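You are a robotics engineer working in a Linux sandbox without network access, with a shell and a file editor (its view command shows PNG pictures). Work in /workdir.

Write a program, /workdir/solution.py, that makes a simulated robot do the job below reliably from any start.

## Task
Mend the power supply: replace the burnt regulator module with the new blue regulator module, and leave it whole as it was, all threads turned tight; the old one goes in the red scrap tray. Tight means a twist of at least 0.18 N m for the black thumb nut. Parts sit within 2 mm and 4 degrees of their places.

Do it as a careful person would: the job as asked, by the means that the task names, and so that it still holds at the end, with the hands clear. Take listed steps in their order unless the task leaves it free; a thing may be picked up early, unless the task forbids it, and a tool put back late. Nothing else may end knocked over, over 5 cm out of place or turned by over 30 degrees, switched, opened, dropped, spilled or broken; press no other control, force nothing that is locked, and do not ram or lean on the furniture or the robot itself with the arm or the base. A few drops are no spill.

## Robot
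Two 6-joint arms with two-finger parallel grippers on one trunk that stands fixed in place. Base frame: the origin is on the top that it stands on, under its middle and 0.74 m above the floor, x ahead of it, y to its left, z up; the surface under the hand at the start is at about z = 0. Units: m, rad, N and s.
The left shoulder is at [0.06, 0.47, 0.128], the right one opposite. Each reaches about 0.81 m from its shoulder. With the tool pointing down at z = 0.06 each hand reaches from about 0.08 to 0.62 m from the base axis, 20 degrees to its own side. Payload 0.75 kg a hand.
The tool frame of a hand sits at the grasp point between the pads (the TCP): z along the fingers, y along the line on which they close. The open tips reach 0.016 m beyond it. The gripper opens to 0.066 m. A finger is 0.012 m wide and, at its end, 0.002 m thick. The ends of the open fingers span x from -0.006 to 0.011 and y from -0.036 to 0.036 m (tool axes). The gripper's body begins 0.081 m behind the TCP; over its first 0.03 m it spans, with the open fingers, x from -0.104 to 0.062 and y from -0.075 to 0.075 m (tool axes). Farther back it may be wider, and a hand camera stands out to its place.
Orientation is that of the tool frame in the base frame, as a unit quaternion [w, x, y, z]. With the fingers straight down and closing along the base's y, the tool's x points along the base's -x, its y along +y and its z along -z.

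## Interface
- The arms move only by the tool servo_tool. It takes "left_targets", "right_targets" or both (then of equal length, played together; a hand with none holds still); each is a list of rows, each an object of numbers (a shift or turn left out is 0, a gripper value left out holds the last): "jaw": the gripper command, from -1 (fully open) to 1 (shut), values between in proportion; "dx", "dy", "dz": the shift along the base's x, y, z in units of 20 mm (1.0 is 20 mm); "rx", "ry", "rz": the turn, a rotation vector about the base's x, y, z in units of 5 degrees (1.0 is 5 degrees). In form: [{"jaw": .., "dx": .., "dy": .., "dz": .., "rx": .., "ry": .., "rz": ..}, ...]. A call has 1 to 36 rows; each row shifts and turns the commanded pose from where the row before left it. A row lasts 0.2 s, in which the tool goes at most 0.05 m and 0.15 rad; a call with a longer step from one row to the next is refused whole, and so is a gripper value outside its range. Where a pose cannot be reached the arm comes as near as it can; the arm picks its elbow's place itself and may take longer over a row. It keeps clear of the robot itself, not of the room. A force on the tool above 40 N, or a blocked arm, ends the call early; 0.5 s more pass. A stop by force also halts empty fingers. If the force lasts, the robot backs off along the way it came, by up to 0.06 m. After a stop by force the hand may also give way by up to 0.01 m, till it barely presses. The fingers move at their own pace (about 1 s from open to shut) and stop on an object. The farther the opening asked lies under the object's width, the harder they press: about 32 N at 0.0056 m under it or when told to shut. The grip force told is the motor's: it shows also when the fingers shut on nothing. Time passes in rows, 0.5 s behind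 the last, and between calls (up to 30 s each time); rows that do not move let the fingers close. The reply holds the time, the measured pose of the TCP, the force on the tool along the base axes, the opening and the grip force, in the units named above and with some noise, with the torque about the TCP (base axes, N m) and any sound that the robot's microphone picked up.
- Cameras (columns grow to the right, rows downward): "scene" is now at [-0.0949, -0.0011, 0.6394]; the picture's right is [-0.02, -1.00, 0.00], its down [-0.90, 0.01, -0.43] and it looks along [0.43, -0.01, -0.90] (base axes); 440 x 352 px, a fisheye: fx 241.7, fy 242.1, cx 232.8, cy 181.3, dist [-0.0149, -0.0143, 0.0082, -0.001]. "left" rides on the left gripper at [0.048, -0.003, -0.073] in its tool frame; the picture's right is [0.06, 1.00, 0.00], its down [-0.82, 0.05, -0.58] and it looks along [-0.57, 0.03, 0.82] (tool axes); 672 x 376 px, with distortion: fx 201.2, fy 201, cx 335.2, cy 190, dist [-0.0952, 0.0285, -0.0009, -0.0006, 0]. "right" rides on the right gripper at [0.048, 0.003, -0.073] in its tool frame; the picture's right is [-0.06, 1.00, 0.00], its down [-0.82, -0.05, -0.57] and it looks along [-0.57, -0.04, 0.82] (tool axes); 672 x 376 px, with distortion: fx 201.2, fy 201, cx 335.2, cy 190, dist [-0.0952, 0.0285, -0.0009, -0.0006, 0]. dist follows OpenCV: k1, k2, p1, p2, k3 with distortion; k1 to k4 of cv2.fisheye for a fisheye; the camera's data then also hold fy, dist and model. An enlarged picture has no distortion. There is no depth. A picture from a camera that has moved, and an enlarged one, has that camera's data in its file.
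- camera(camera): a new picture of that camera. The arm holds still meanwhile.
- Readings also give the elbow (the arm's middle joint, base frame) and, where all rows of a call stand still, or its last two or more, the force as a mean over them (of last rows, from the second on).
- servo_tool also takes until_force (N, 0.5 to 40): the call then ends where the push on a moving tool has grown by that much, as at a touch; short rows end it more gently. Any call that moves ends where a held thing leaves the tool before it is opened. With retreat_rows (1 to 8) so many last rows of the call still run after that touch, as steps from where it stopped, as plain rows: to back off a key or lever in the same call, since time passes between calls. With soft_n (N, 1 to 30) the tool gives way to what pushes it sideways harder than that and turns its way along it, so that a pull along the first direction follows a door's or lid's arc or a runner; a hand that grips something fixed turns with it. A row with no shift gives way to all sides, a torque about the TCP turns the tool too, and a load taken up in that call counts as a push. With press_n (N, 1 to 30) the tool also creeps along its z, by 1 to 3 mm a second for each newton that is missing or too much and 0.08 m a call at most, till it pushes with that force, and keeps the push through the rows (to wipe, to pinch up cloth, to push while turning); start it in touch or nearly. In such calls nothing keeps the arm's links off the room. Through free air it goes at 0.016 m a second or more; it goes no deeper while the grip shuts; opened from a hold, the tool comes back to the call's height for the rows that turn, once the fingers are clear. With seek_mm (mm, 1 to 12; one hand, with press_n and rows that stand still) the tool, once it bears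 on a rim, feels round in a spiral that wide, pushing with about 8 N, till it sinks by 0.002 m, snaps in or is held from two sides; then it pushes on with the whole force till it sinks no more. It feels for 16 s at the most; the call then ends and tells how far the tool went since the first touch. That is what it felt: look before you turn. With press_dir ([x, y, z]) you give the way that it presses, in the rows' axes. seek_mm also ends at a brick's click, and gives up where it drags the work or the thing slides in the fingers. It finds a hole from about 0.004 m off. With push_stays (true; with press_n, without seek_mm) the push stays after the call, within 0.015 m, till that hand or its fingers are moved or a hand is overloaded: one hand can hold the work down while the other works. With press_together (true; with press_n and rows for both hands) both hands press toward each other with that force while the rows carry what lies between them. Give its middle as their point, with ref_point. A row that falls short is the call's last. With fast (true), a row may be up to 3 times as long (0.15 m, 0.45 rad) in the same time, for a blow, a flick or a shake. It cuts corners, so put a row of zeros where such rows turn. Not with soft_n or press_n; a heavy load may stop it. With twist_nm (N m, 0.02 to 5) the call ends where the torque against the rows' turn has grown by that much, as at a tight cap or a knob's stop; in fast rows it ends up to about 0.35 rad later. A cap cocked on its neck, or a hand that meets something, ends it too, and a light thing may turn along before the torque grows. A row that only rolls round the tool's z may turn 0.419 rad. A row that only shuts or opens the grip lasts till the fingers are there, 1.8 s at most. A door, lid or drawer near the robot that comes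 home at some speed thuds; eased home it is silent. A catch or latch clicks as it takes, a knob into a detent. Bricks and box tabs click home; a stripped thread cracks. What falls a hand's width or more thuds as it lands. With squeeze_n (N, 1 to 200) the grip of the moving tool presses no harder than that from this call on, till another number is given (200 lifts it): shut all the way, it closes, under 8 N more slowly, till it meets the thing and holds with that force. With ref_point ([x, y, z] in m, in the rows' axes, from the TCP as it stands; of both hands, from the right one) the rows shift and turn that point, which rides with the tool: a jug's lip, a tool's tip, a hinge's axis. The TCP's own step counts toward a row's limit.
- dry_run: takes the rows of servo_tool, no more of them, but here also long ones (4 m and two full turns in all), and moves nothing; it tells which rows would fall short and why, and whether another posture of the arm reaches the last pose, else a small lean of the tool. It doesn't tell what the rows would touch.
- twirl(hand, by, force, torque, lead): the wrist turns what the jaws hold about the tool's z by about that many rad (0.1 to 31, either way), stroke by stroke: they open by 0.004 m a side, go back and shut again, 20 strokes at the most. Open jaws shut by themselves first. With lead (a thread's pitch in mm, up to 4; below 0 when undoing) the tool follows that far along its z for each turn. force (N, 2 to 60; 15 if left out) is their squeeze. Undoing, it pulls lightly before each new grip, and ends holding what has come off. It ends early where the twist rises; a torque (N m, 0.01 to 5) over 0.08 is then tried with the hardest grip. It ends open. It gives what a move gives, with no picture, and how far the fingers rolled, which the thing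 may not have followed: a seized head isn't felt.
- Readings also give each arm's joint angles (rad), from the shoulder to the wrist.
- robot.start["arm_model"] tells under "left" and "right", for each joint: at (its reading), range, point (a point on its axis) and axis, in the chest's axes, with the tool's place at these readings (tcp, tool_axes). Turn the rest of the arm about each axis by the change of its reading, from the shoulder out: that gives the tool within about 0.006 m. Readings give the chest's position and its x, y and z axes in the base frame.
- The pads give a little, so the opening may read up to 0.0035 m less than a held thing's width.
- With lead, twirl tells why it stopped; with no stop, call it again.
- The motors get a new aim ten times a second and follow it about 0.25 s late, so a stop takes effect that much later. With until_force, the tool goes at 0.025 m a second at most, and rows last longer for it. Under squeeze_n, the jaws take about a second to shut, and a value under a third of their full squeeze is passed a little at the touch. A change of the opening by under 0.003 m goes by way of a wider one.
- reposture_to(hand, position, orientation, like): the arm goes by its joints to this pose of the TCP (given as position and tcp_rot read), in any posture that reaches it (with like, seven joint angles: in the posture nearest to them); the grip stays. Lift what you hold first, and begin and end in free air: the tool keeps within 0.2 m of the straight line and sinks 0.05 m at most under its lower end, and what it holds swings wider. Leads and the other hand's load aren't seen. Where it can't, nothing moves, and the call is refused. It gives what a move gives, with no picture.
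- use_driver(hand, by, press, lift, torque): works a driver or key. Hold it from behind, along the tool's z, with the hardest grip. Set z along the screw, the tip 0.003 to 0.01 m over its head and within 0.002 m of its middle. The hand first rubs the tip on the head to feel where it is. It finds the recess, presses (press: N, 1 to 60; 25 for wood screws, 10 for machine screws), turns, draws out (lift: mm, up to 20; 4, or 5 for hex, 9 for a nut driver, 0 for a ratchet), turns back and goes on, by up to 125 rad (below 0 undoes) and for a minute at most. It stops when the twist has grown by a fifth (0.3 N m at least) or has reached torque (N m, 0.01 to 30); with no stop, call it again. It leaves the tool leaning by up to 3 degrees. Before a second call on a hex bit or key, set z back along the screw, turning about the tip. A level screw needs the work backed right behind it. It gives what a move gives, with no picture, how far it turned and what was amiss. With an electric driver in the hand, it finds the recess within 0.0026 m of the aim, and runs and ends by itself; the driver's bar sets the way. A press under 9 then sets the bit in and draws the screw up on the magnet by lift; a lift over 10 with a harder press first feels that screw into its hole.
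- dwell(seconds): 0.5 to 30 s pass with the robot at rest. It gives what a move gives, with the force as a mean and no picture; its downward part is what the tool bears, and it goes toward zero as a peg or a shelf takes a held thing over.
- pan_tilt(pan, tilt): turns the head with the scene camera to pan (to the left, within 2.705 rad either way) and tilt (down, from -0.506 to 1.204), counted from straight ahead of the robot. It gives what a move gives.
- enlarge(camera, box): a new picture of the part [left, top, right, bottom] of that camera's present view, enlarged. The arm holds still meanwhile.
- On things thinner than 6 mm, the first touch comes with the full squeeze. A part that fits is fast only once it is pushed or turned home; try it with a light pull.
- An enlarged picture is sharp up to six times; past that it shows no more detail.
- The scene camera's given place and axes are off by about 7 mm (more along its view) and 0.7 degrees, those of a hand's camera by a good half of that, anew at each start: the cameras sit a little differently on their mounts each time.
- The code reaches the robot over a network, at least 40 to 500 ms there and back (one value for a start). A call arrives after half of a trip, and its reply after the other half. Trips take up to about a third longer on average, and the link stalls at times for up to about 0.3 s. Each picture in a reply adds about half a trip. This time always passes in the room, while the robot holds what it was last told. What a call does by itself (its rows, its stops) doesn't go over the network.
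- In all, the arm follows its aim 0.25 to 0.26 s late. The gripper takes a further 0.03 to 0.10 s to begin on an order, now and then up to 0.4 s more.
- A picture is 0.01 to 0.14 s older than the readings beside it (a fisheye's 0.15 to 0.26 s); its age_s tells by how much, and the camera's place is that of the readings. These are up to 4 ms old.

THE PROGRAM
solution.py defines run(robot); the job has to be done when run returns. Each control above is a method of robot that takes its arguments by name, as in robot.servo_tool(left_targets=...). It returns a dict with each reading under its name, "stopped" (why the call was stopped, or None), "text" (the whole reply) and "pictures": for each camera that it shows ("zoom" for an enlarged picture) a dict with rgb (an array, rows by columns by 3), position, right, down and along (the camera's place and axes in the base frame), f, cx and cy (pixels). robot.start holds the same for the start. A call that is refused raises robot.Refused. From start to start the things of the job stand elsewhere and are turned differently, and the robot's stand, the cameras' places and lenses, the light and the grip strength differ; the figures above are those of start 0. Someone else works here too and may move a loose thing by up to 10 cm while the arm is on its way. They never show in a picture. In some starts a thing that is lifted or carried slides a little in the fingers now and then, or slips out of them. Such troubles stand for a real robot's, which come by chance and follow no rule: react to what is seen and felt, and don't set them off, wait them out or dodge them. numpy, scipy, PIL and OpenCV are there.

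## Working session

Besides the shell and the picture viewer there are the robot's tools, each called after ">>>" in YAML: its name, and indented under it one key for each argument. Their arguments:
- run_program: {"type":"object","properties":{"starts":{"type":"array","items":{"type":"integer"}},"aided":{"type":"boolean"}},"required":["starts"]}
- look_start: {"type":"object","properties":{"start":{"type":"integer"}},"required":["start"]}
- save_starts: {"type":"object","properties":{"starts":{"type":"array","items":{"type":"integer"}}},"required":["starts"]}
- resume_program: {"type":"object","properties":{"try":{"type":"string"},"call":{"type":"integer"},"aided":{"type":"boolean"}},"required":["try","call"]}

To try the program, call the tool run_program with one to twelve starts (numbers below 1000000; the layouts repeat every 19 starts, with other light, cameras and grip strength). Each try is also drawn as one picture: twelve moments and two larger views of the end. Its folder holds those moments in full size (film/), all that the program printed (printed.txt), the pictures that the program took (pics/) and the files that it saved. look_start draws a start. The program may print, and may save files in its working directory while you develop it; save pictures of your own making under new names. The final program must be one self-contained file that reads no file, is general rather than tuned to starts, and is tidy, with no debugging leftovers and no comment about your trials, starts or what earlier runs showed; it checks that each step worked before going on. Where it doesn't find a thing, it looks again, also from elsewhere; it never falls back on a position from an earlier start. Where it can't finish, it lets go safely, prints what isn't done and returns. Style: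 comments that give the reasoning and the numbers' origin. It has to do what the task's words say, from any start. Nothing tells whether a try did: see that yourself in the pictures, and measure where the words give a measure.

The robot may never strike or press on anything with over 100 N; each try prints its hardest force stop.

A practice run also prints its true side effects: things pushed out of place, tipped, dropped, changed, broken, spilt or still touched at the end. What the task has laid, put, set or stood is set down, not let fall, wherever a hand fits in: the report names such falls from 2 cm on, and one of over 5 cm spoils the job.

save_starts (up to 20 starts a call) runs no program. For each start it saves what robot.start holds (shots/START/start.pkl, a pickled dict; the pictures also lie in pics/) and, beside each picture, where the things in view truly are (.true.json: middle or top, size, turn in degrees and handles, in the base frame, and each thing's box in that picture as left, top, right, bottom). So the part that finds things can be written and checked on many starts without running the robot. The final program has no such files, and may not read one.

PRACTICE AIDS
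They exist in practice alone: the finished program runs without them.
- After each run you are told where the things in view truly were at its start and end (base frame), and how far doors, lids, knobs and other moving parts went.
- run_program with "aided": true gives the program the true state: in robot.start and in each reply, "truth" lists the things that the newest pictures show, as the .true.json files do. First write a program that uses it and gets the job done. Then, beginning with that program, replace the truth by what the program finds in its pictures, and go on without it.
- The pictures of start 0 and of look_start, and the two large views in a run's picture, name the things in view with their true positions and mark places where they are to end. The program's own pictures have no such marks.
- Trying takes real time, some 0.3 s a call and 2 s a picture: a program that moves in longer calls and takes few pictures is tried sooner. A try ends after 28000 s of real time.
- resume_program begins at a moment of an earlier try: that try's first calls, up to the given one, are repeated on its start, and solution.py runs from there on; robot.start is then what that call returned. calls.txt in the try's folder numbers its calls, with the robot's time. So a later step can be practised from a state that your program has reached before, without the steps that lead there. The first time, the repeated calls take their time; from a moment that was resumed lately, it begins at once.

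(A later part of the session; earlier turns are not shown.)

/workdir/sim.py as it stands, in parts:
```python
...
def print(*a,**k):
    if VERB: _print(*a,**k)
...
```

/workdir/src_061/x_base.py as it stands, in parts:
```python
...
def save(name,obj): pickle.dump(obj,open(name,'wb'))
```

View /tmp/chk2.png

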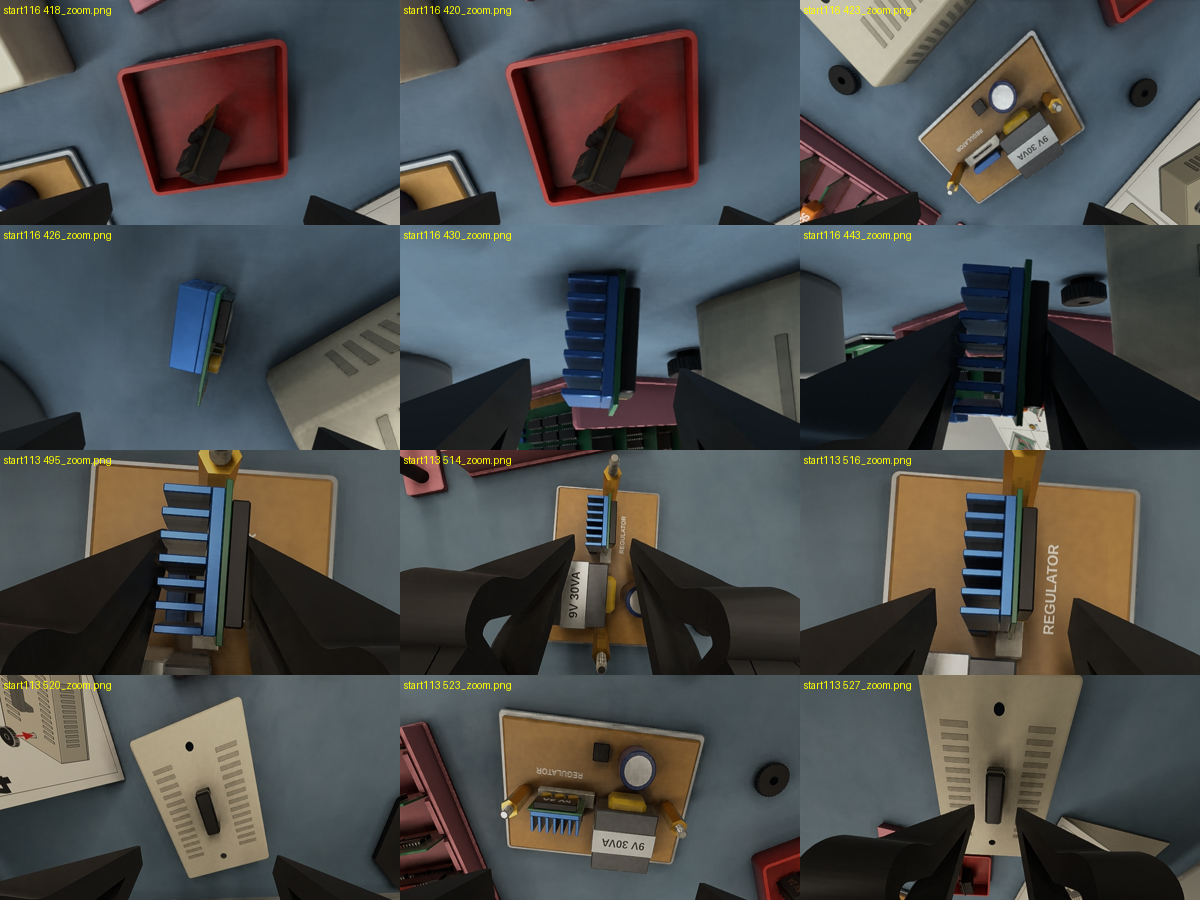

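>>> run_program:
  starts: [123,124,126,127,128,129,130]

```text
start 123: the program ran to its end; ended at 1300 s after 780 calls; force stops 0; side effects: none; picture: runs/067_start123/film.png
truly, at the start (base frame, m): power supply chassis middle [0.273, 0.078, 0.042], turned -121.0 degrees; power supply cover middle [0.273, 0.078, 0.053], turned -121.0 degrees; blue regulator module middle [0.288, 0.362, 0.01], turned 128.0 degrees; black thumb nut middle [0.303, 0.128, 0.079], turned -121.0 degrees; black thumb nut middle [0.244, 0.028, 0.079], turned -121.0 degrees; red scrap tray top [0.398, 0.317, 0.004], turned 78.0 degrees; holding bar middle [0.34, -0.423, 0.018], turned -90.0 degrees; pink bar rest middle [0.34, -0.423, 0.007], turned -90.0 degrees; red scrap tray middle [0.398, 0.317, 0.014], turned -102.0 degrees; pink module holder middle [0.285, 0.265, 0.011], turned -90.0 degrees; computer leaflet middle [0.614, -0.298, 0.133], turned -90.0 degrees; green blade fuse middle [0.452, -0.172, 0.024], turned -90.0 degrees; program card middle [0.394, -0.127, 0.044], turned -90.0 degrees; sound card middle [0.362, -0.127, 0.044], turned -90.0 degrees; processor card middle [0.33, -0.127, 0.044], turned -90.0 degrees; spacer sleeve middle [0.452, -0.124, 0.046], turned 90.0 degrees
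truly, at the end (base frame, m): power supply chassis middle [0.27, 0.086, 0.042], turned -121.0 degrees; power supply cover middle [0.269, 0.086, 0.053], turned -121.0 degrees; blue regulator module middle [0.26, 0.06, 0.042], turned -121.0 degrees; black thumb nut middle [0.3, 0.135, 0.079], turned -33.0 degrees; black thumb nut middle [0.24, 0.036, 0.079], turned 99.0 degrees; burnt regulator module middle [0.393, 0.329, 0.014], turned -58.0 degrees; red scrap tray top [0.399, 0.319, 0.004], turned 78.0 degrees; pink module holder middle [0.285, 0.265, 0.011], turned -90.0 degrees; red scrap tray middle [0.399, 0.319, 0.014], turned -102.0 degrees; holding bar middle [0.34, -0.423, 0.018], turned -90.0 degrees; pink bar rest middle [0.34, -0.423, 0.007], turned -90.0 degrees; spacer sleeve middle [0.452, -0.078, 0.046], turned 90.0 degrees; power supply leaflet middle [0.649, 0.195, 0.133], turned -91.0 degrees; video card middle [0.266, -0.127, 0.044], turned -90.0 degrees; serial card middle [0.298, -0.127, 0.044], turned -90.0 degrees; processor card middle [0.33, -0.127, 0.044], turned -90.0 degrees
a thumb nut is tightened to 0.29 N m
a thumb nut is tightened to 0.37 N m
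The power supply is mended.

start 124: the program ran to its end; ended at 1387 s after 890 calls; force stops 0; side effects: none; picture: runs/067_start124/film.png
truly, at the start (base frame, m): power supply chassis middle [0.202, 0.102, 0.042], turned -54.0 degrees; power supply cover middle [0.202, 0.102, 0.053], turned -54.0 degrees; blue regulator module middle [0.409, 0.232, 0.01], turned 0.0 degrees; black thumb nut middle [0.168, 0.149, 0.079], turned -54.0 degrees; black thumb nut middle [0.235, 0.055, 0.079], turned -54.0 degrees; red scrap tray top [0.417, 0.105, 0.004], turned -78.0 degrees; holding bar middle [0.34, -0.423, 0.018], turned -90.0 degrees; pink bar rest middle [0.34, -0.423, 0.007], turned -90.0 degrees; computer leaflet middle [0.614, -0.298, 0.133], turned -90.0 degrees; pink module holder middle [0.408, 0.287, 0.011], turned -105.0 degrees; green blade fuse middle [0.452, -0.172, 0.024], turned -90.0 degrees; program card middle [0.394, -0.127, 0.044], turned -90.0 degrees; sound card middle [0.362, -0.127, 0.044], turned -90.0 degrees; processor card middle [0.33, -0.127, 0.044], turned -90.0 degrees; spacer sleeve middle [0.452, -0.124, 0.046], turned 90.0 degrees; serial card middle [0.298, -0.127, 0.044], turned -90.0 degrees
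truly, at the end (base frame, m): power supply chassis middle [0.204, 0.102, 0.042], turned -54.0 degrees; power supply cover middle [0.203, 0.102, 0.053], turned -54.0 degrees; blue regulator module middle [0.224, 0.083, 0.042], turned -54.0 degrees; black thumb nut middle [0.169, 0.148, 0.079], turned 15.0 degrees; black thumb nut middle [0.238, 0.055, 0.079], turned 70.0 degrees; burnt regulator module middle [0.415, 0.088, 0.014], turned -170.0 degrees; red scrap tray top [0.418, 0.104, 0.004], turned -78.0 degrees; pink module holder middle [0.408, 0.287, 0.011], turned -105.0 degrees; red scrap tray middle [0.418, 0.104, 0.014], turned 102.0 degrees; holding bar middle [0.34, -0.423, 0.018], turned -90.0 degrees; pink bar rest middle [0.34, -0.423, 0.007], turned -90.0 degrees; power supply leaflet middle [0.63, 0.242, 0.133], turned -79.0 degrees; spacer sleeve middle [0.452, -0.078, 0.046], turned 90.0 degrees; video card middle [0.266, -0.127, 0.044], turned -90.0 degrees; serial card middle [0.298, -0.127, 0.044], turned -90.0 degrees; memory card middle [0.234, -0.127, 0.044], turned -90.0 degrees
a thumb nut is tightened to 0.35 N m
a thumb nut is tightened to 0.32 N m
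The power supply is mended.

start 126: the program ran to its end; ended at 1414 s after 786 calls; force stops 0; side effects: none; picture: runs/067_start126/film.png
truly, at the start (base frame, m): power supply chassis middle [0.315, 0.053, 0.042], turned -137.0 degrees; power supply cover middle [0.315, 0.053, 0.053], turned -137.0 degrees; blue regulator module middle [0.143, 0.302, 0.01], turned -143.0 degrees; black thumb nut middle [0.358, 0.092, 0.079], turned -137.0 degrees; black thumb nut middle [0.273, 0.013, 0.079], turned -137.0 degrees; red scrap tray top [0.407, 0.221, 0.004], turned 81.0 degrees; serial card middle [0.298, -0.127, 0.044], turned -90.0 degrees; video card middle [0.266, -0.127, 0.044], turned -90.0 degrees; processor card middle [0.33, -0.127, 0.044], turned -90.0 degrees; memory card middle [0.234, -0.127, 0.044], turned -90.0 degrees; sound card middle [0.362, -0.127, 0.044], turned -90.0 degrees; program card middle [0.394, -0.127, 0.044], turned -90.0 degrees; pink module holder middle [0.285, 0.266, 0.011], turned -90.0 degrees; pink card holder middle [0.315, -0.127, 0.018], turned -90.0 degrees; red scrap tray middle [0.407, 0.221, 0.014], turned -99.0 degrees; spacer sleeve middle [0.452, -0.077, 0.046], turned 90.0 degrees
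truly, at the end (base frame, m): power supply chassis middle [0.307, 0.058, 0.042], turned -138.0 degrees; power supply cover middle [0.307, 0.058, 0.053], turned -138.0 degrees; blue regulator module middle [0.29, 0.036, 0.041], turned -138.0 degrees; black thumb nut middle [0.35, 0.097, 0.079], turned -19.0 degrees; black thumb nut middle [0.264, 0.019, 0.079], turned -16.0 degrees; burnt regulator module middle [0.398, 0.21, 0.022], turned 125.0 degrees; red scrap tray top [0.408, 0.221, 0.004], turned 81.0 degrees; pink module holder middle [0.285, 0.266, 0.011], turned -90.0 degrees; red scrap tray middle [0.408, 0.221, 0.014], turned -99.0 degrees; holding bar middle [0.34, -0.422, 0.018], turned -90.0 degrees; pink bar rest middle [0.34, -0.422, 0.007], turned -90.0 degrees; power supply leaflet middle [0.613, 0.218, 0.133], turned -102.0 degrees; spacer sleeve middle [0.452, -0.077, 0.046], turned 90.0 degrees; video card middle [0.266, -0.127, 0.044], turned -90.0 degrees; serial card middle [0.298, -0.127, 0.044], turned -90.0 degrees; memory card middle [0.234, -0.127, 0.044], turned -90.0 degrees
a thumb nut is tightened to 0.41 N m
a thumb nut is tightened to 0.30 N m
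The power supply is mended.

start 127: the program ran to its end; ended at 1253 s after 847 calls; force stops 0; side effects: none; picture: runs/067_start127/film.png
truly, at the start (base frame, m): power supply chassis middle [0.327, 0.061, 0.042], turned -88.0 degrees; power supply cover middle [0.327, 0.061, 0.053], turned -88.0 degrees; blue regulator module middle [0.15, 0.204, 0.01], turned -133.0 degrees; black thumb nut middle [0.325, 0.119, 0.079], turned -88.0 degrees; black thumb nut middle [0.329, 0.003, 0.079], turned -88.0 degrees; red scrap tray top [0.412, 0.215, 0.004], turned 97.0 degrees; sound card middle [0.362, -0.127, 0.044], turned -90.0 degrees; processor card middle [0.33, -0.127, 0.044], turned -90.0 degrees; program card middle [0.394, -0.127, 0.044], turned -90.0 degrees; serial card middle [0.298, -0.127, 0.044], turned -90.0 degrees; video card middle [0.266, -0.127, 0.044], turned -90.0 degrees; spacer sleeve middle [0.452, -0.078, 0.046], turned 90.0 degrees; spacer sleeve middle [0.452, -0.124, 0.046], turned 90.0 degrees; memory card middle [0.234, -0.127, 0.044], turned -90.0 degrees; pink card holder middle [0.315, -0.127, 0.018], turned -90.0 degrees; green blade fuse middle [0.452, -0.172, 0.024], turned -90.0 degrees
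truly, at the end (base frame, m): power supply chassis middle [0.319, 0.071, 0.042], turned -89.0 degrees; power supply cover middle [0.319, 0.071, 0.053], turned -89.0 degrees; blue regulator module middle [0.324, 0.043, 0.042], turned -90.0 degrees; black thumb nut middle [0.318, 0.129, 0.079], turned -10.0 degrees; black thumb nut middle [0.319, 0.013, 0.079], turned 39.0 degrees; burnt regulator module middle [0.412, 0.23, 0.014], turned -78.0 degrees; red scrap tray top [0.412, 0.215, 0.004], turned 97.0 degrees; pink module holder middle [0.285, 0.265, 0.011], turned -90.0 degrees; red scrap tray middle [0.412, 0.215, 0.014], turned -83.0 degrees; holding bar middle [0.34, -0.423, 0.018], turned -90.0 degrees; pink bar rest middle [0.34, -0.423, 0.007], turned -90.0 degrees; power supply leaflet middle [0.594, 0.274, 0.133], turned -92.0 degrees; spacer sleeve middle [0.452, -0.078, 0.046], turned 90.0 degrees; video card middle [0.266, -0.127, 0.044], turned -90.0 degrees; serial card middle [0.298, -0.127, 0.044], turned -90.0 degrees; memory card middle [0.234, -0.127, 0.044], turned -90.0 degrees
trouble: the new module is not where it was
looking for the new module again
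a thumb nut is tightened to 0.31 N m
a thumb nut is tightened to 0.32 N m
The power supply is mended.

start 128: the program ran to its end; ended at 1579 s after 851 calls; force stops 0; side effects: none; picture: runs/067_start128/film.png
truly, at the start (base frame, m): power supply cover middle [0.246, 0.155, 0.053], turned -84.0 degrees; blue regulator module middle [0.397, 0.144, 0.01], turned 145.0 degrees; black thumb nut middle [0.241, 0.212, 0.079], turned -84.0 degrees; black thumb nut middle [0.252, 0.097, 0.079], turned -84.0 degrees; red scrap tray top [0.352, 0.368, 0.004], turned 129.0 degrees; holding bar middle [0.29, -0.323, 0.018], turned -90.0 degrees; pink bar rest middle [0.29, -0.323, 0.007], turned -90.0 degrees; computer leaflet middle [0.564, -0.198, 0.133], turned -90.0 degrees; pink module holder middle [0.235, 0.365, 0.011], turned -90.0 degrees; red scrap tray middle [0.352, 0.368, 0.014], turned -51.0 degrees; green blade fuse middle [0.402, -0.072, 0.024], turned -90.0 degrees; power supply leaflet middle [0.583, 0.319, 0.133], turned -98.0 degrees
truly, at the end (base frame, m): power supply chassis middle [0.238, 0.169, 0.042], turned -84.0 degrees; power supply cover middle [0.238, 0.169, 0.053], turned -84.0 degrees; black thumb nut middle [0.232, 0.227, 0.079], turned -4.0 degrees; black thumb nut middle [0.243, 0.112, 0.079], turned -2.0 degrees; burnt regulator module middle [0.354, 0.381, 0.014], turned -144.0 degrees; red scrap tray top [0.353, 0.369, 0.004], turned 129.0 degrees; spacer sleeve middle [0.402, 0.022, 0.046], turned 90.0 degrees; red scrap tray middle [0.353, 0.369, 0.014], turned -51.0 degrees; holding bar middle [0.29, -0.323, 0.018], turned -90.0 degrees; pink module holder middle [0.235, 0.365, 0.011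], turned -90.0 degrees; pink bar rest middle [0.29, -0.323, 0.007], turned -90.0 degrees; sound card middle [0.312, -0.027, 0.044], turned -90.0 degrees; program card middle [0.344, -0.027, 0.044], turned -90.0 degrees; processor card middle [0.28, -0.027, 0.044], turned -90.0 degrees; serial card middle [0.248, -0.027, 0.044], turned -90.0 degrees; spacer sleeve middle [0.402, -0.024, 0.046], turned 90.0 degrees
trouble: the cover is not where it was
a thumb nut is tightened to 0.28 N m
a thumb nut is tightened to 0.39 N m
The power supply is mended.

start 129: the program ran to its end; ended at 1251 s after 844 calls; force stops 0; side effects: none; picture: runs/067_start129/film.png
truly, at the start (base frame, m): power supply chassis middle [0.29, 0.037, 0.042], turned -88.0 degrees; power supply cover middle [0.29, 0.037, 0.053], turned -88.0 degrees; blue regulator module middle [0.437, 0.025, 0.01], turned 91.0 degrees; black thumb nut middle [0.288, 0.095, 0.079], turned -88.0 degrees; black thumb nut middle [0.292, -0.021, 0.079], turned -88.0 degrees; red scrap tray top [0.419, 0.23, 0.004], turned -84.0 degrees; processor card middle [0.33, -0.127, 0.044], turned -90.0 degrees; sound card middle [0.362, -0.127, 0.044], turned -90.0 degrees; serial card middle [0.298, -0.127, 0.044], turned -90.0 degrees; program card middle [0.394, -0.127, 0.044], turned -90.0 degrees; video card middle [0.266, -0.127, 0.044], turned -90.0 degrees; memory card middle [0.234, -0.127, 0.044], turned -90.0 degrees; spacer sleeve middle [0.452, -0.123, 0.046], turned 90.0 degrees; spacer sleeve middle [0.452, -0.077, 0.046], turned 90.0 degrees; pink card holder middle [0.315, -0.127, 0.018], turned -90.0 degrees; green blade fuse middle [0.452, -0.171, 0.024], turned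 -90.0 degrees
truly, at the end (base frame, m): power supply chassis middle [0.287, 0.042, 0.042], turned -87.0 degrees; power supply cover middle [0.287, 0.042, 0.053], turned -87.0 degrees; black thumb nut middle [0.284, 0.1, 0.079], turned 8.0 degrees; black thumb nut middle [0.289, -0.016, 0.079], turned 31.0 degrees; burnt regulator module middle [0.424, 0.219, 0.022], turned -165.0 degrees; red scrap tray top [0.419, 0.23, 0.004], turned -84.0 degrees; pink module holder middle [0.285, 0.266, 0.011], turned -90.0 degrees; red scrap tray middle [0.419, 0.23, 0.014], turned 96.0 degrees; holding bar middle [0.34, -0.422, 0.018], turned -90.0 degrees; pink bar rest middle [0.34, -0.422, 0.007], turned -90.0 degrees; power supply leaflet middle [0.623, 0.21, 0.133], turned -86.0 degrees; spacer sleeve middle [0.452, -0.077, 0.046], turned 90.0 degrees; serial card middle [0.298, -0.127, 0.044], turned -90.0 degrees; video card middle [0.266, -0.127, 0.044], turned -90.0 degrees; processor card middle [0.33, -0.127, 0.044], turned -90.0 degrees; memory card middle [0.234, -0.127, 0.044], turned -90.0 degrees
a thumb nut is tightened to 0.29 N m
a thumb nut is tightened to 0.30 N m
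The power supply is mended.

start 130: the program ran to its end; ended at 1244 s after 818 calls; force stops 0; side effects: none; picture: runs/067_start130/film.png
truly, at the start (base frame, m): power supply chassis middle [0.211, 0.09, 0.042], turned -105.0 degrees; power supply cover middle [0.211, 0.09, 0.053], turned -105.0 degrees; blue regulator module middle [0.363, 0.157, 0.01], turned -150.0 degrees; black thumb nut middle [0.227, 0.146, 0.079], turned -105.0 degrees; black thumb nut middle [0.196, 0.034, 0.079], turned -105.0 degrees; red scrap tray top [0.381, 0.288, 0.004], turned 103.0 degrees; holding bar middle [0.29, -0.423, 0.018], turned -90.0 degrees; pink bar rest middle [0.29, -0.423, 0.007], turned -90.0 degrees; red scrap tray middle [0.381, 0.288, 0.014], turned -77.0 degrees; pink module holder middle [0.235, 0.265, 0.011], turned -90.0 degrees; computer leaflet middle [0.564, -0.298, 0.133], turned -90.0 degrees; power supply leaflet middle [0.577, 0.258, 0.133], turned -87.0 degrees; green blade fuse middle [0.402, -0.172, 0.024], turned -90.0 degrees; program card middle [0.344, -0.127, 0.044], turned -90.0 degrees; spacer sleeve middle [0.402, -0.124, 0.046], turned 90.0 degrees; sound card middle [0.312, -0.127, 0.044], turned -90.0 degrees
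truly, at the end (base frame, m): power supply chassis middle [0.206, 0.101, 0.042], turned -107.0 degrees; power supply cover middle [0.206, 0.101, 0.053], turned -107.0 degrees; blue regulator module middle [0.202, 0.073, 0.042], turned -108.0 degrees; black thumb nut middle [0.223, 0.156, 0.079], turned 4.0 degrees; black thumb nut middle [0.188, 0.046, 0.079], turned 28.0 degrees; burnt regulator module middle [0.38, 0.281, 0.022], turned 155.0 degrees; red scrap tray top [0.382, 0.288, 0.004], turned 103.0 degrees; pink module holder middle [0.235, 0.265, 0.011], turned -90.0 degrees; red scrap tray middle [0.382, 0.288, 0.014], turned -77.0 degrees; holding bar middle [0.29, -0.423, 0.018], turned -90.0 degrees; pink bar rest middle [0.29, -0.423, 0.007], turned -90.0 degrees; power supply leaflet middle [0.577, 0.258, 0.133], turned -87.0 degrees; spacer sleeve middle [0.402, -0.078, 0.046], turned 90.0 degrees; computer leaflet middle [0.564, -0.298, 0.133], turned -90.0 degrees; processor card middle [0.28, -0.127, 0.044], turned -90.0 degrees; sound card middle [0.312, -0.127, 0.044], turned -90.0 degrees
a thumb nut is tightened to 0.32 N m
a thumb nut is tightened to 0.34 N m
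The power supply is mended.
```

```bash
cd /workdir; cmp solution.py data/solution_065.py && echo same; python3 - <<'E'
import glob,json,numpy as np
from PIL import Image, ImageDraw
def pics(run): return sorted(glob.glob(f'runs/{run}/pics/*_zoom.png'),key=lambda f:int(f.split('/')[-1].split('_')[0]))
num=lambda f:int(f.split('/')[-1].split('_')[0])
def sheet(F,name,cols=8,w=200,h=112):
    M=Image.new('RGB',(cols*w,h*((len(F)+cols-1)//cols)))
    for k,f in enumerate(F):
        im=Image.open(f).convert('RGB').resize((w,h)); ImageDraw.Draw(im).text((3,2),f.split('/')[1][9:]+':'+str(num(f)),fill=(255,255,0)); M.paste(im,(w*(k%cols),h*(k//cols)))
    M.save(name)
A=[f for f in pics('067_start128') if num(f)>60]; print(len(A))
sheet(A[:96],'/tmp/chk3.png')
B=[f for f in pics('067_start129') if 490<num(f)<620]; print(len(B)); sheet(B[:24],'/tmp/chk4.png',6,240,135)
E
```

```text
same
114
14
```

View /tmp/chk3.png

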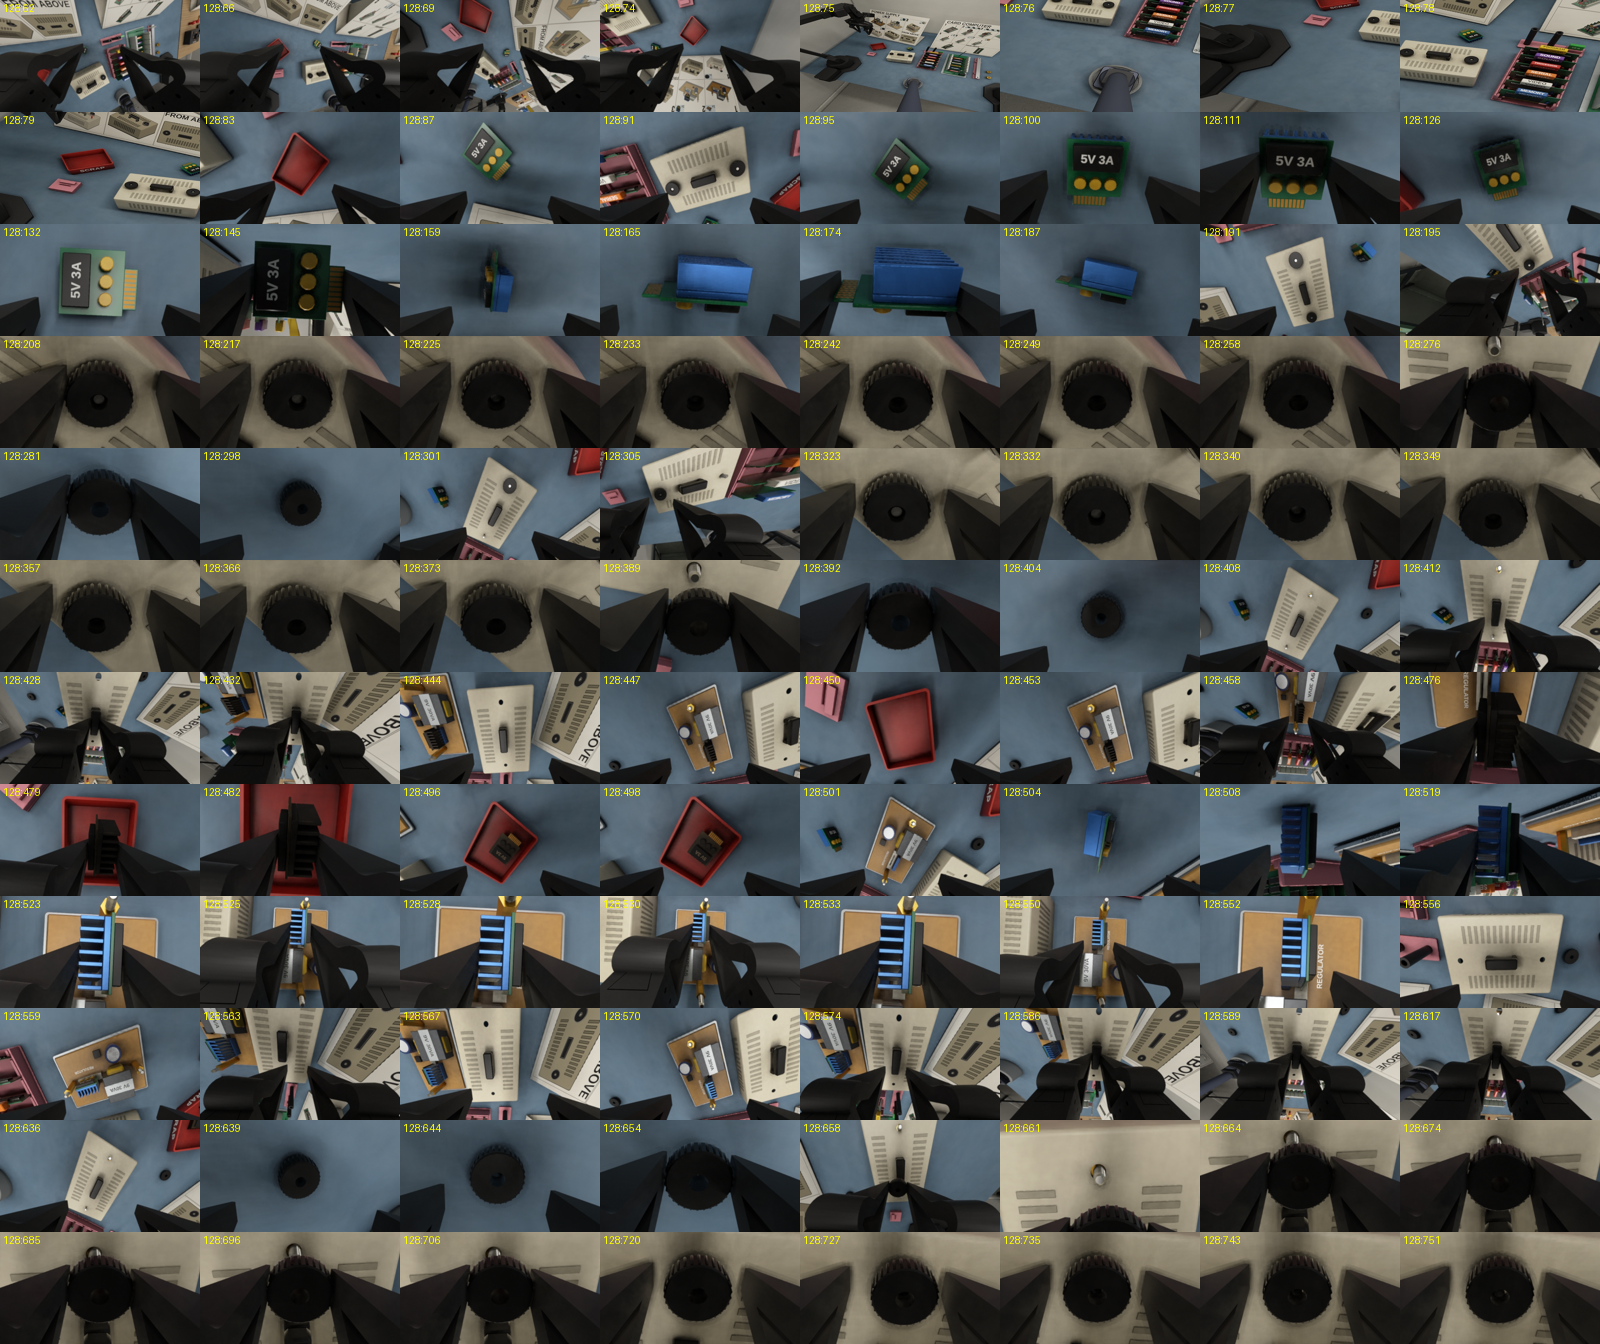

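View /tmp/chk4.png

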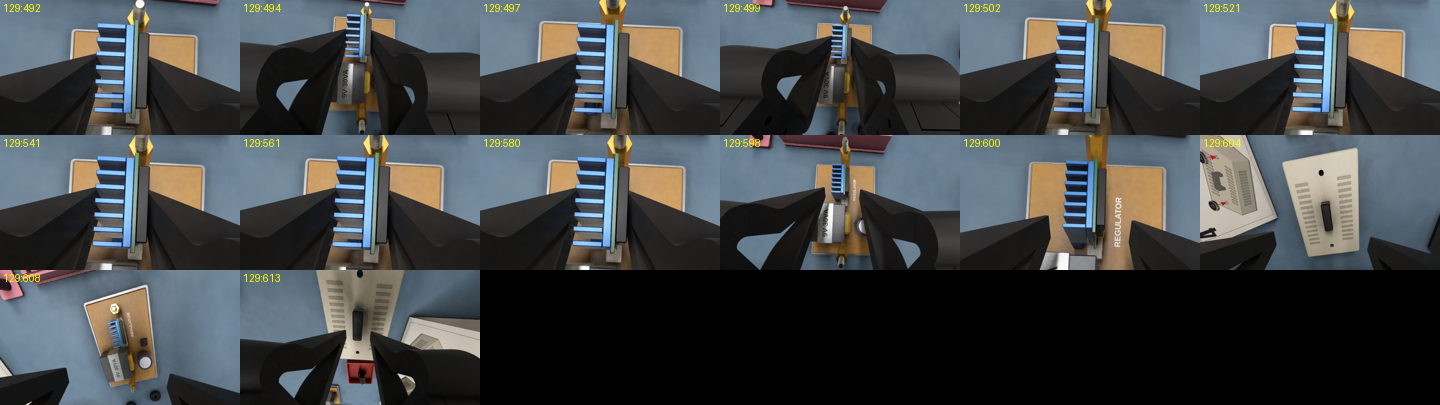

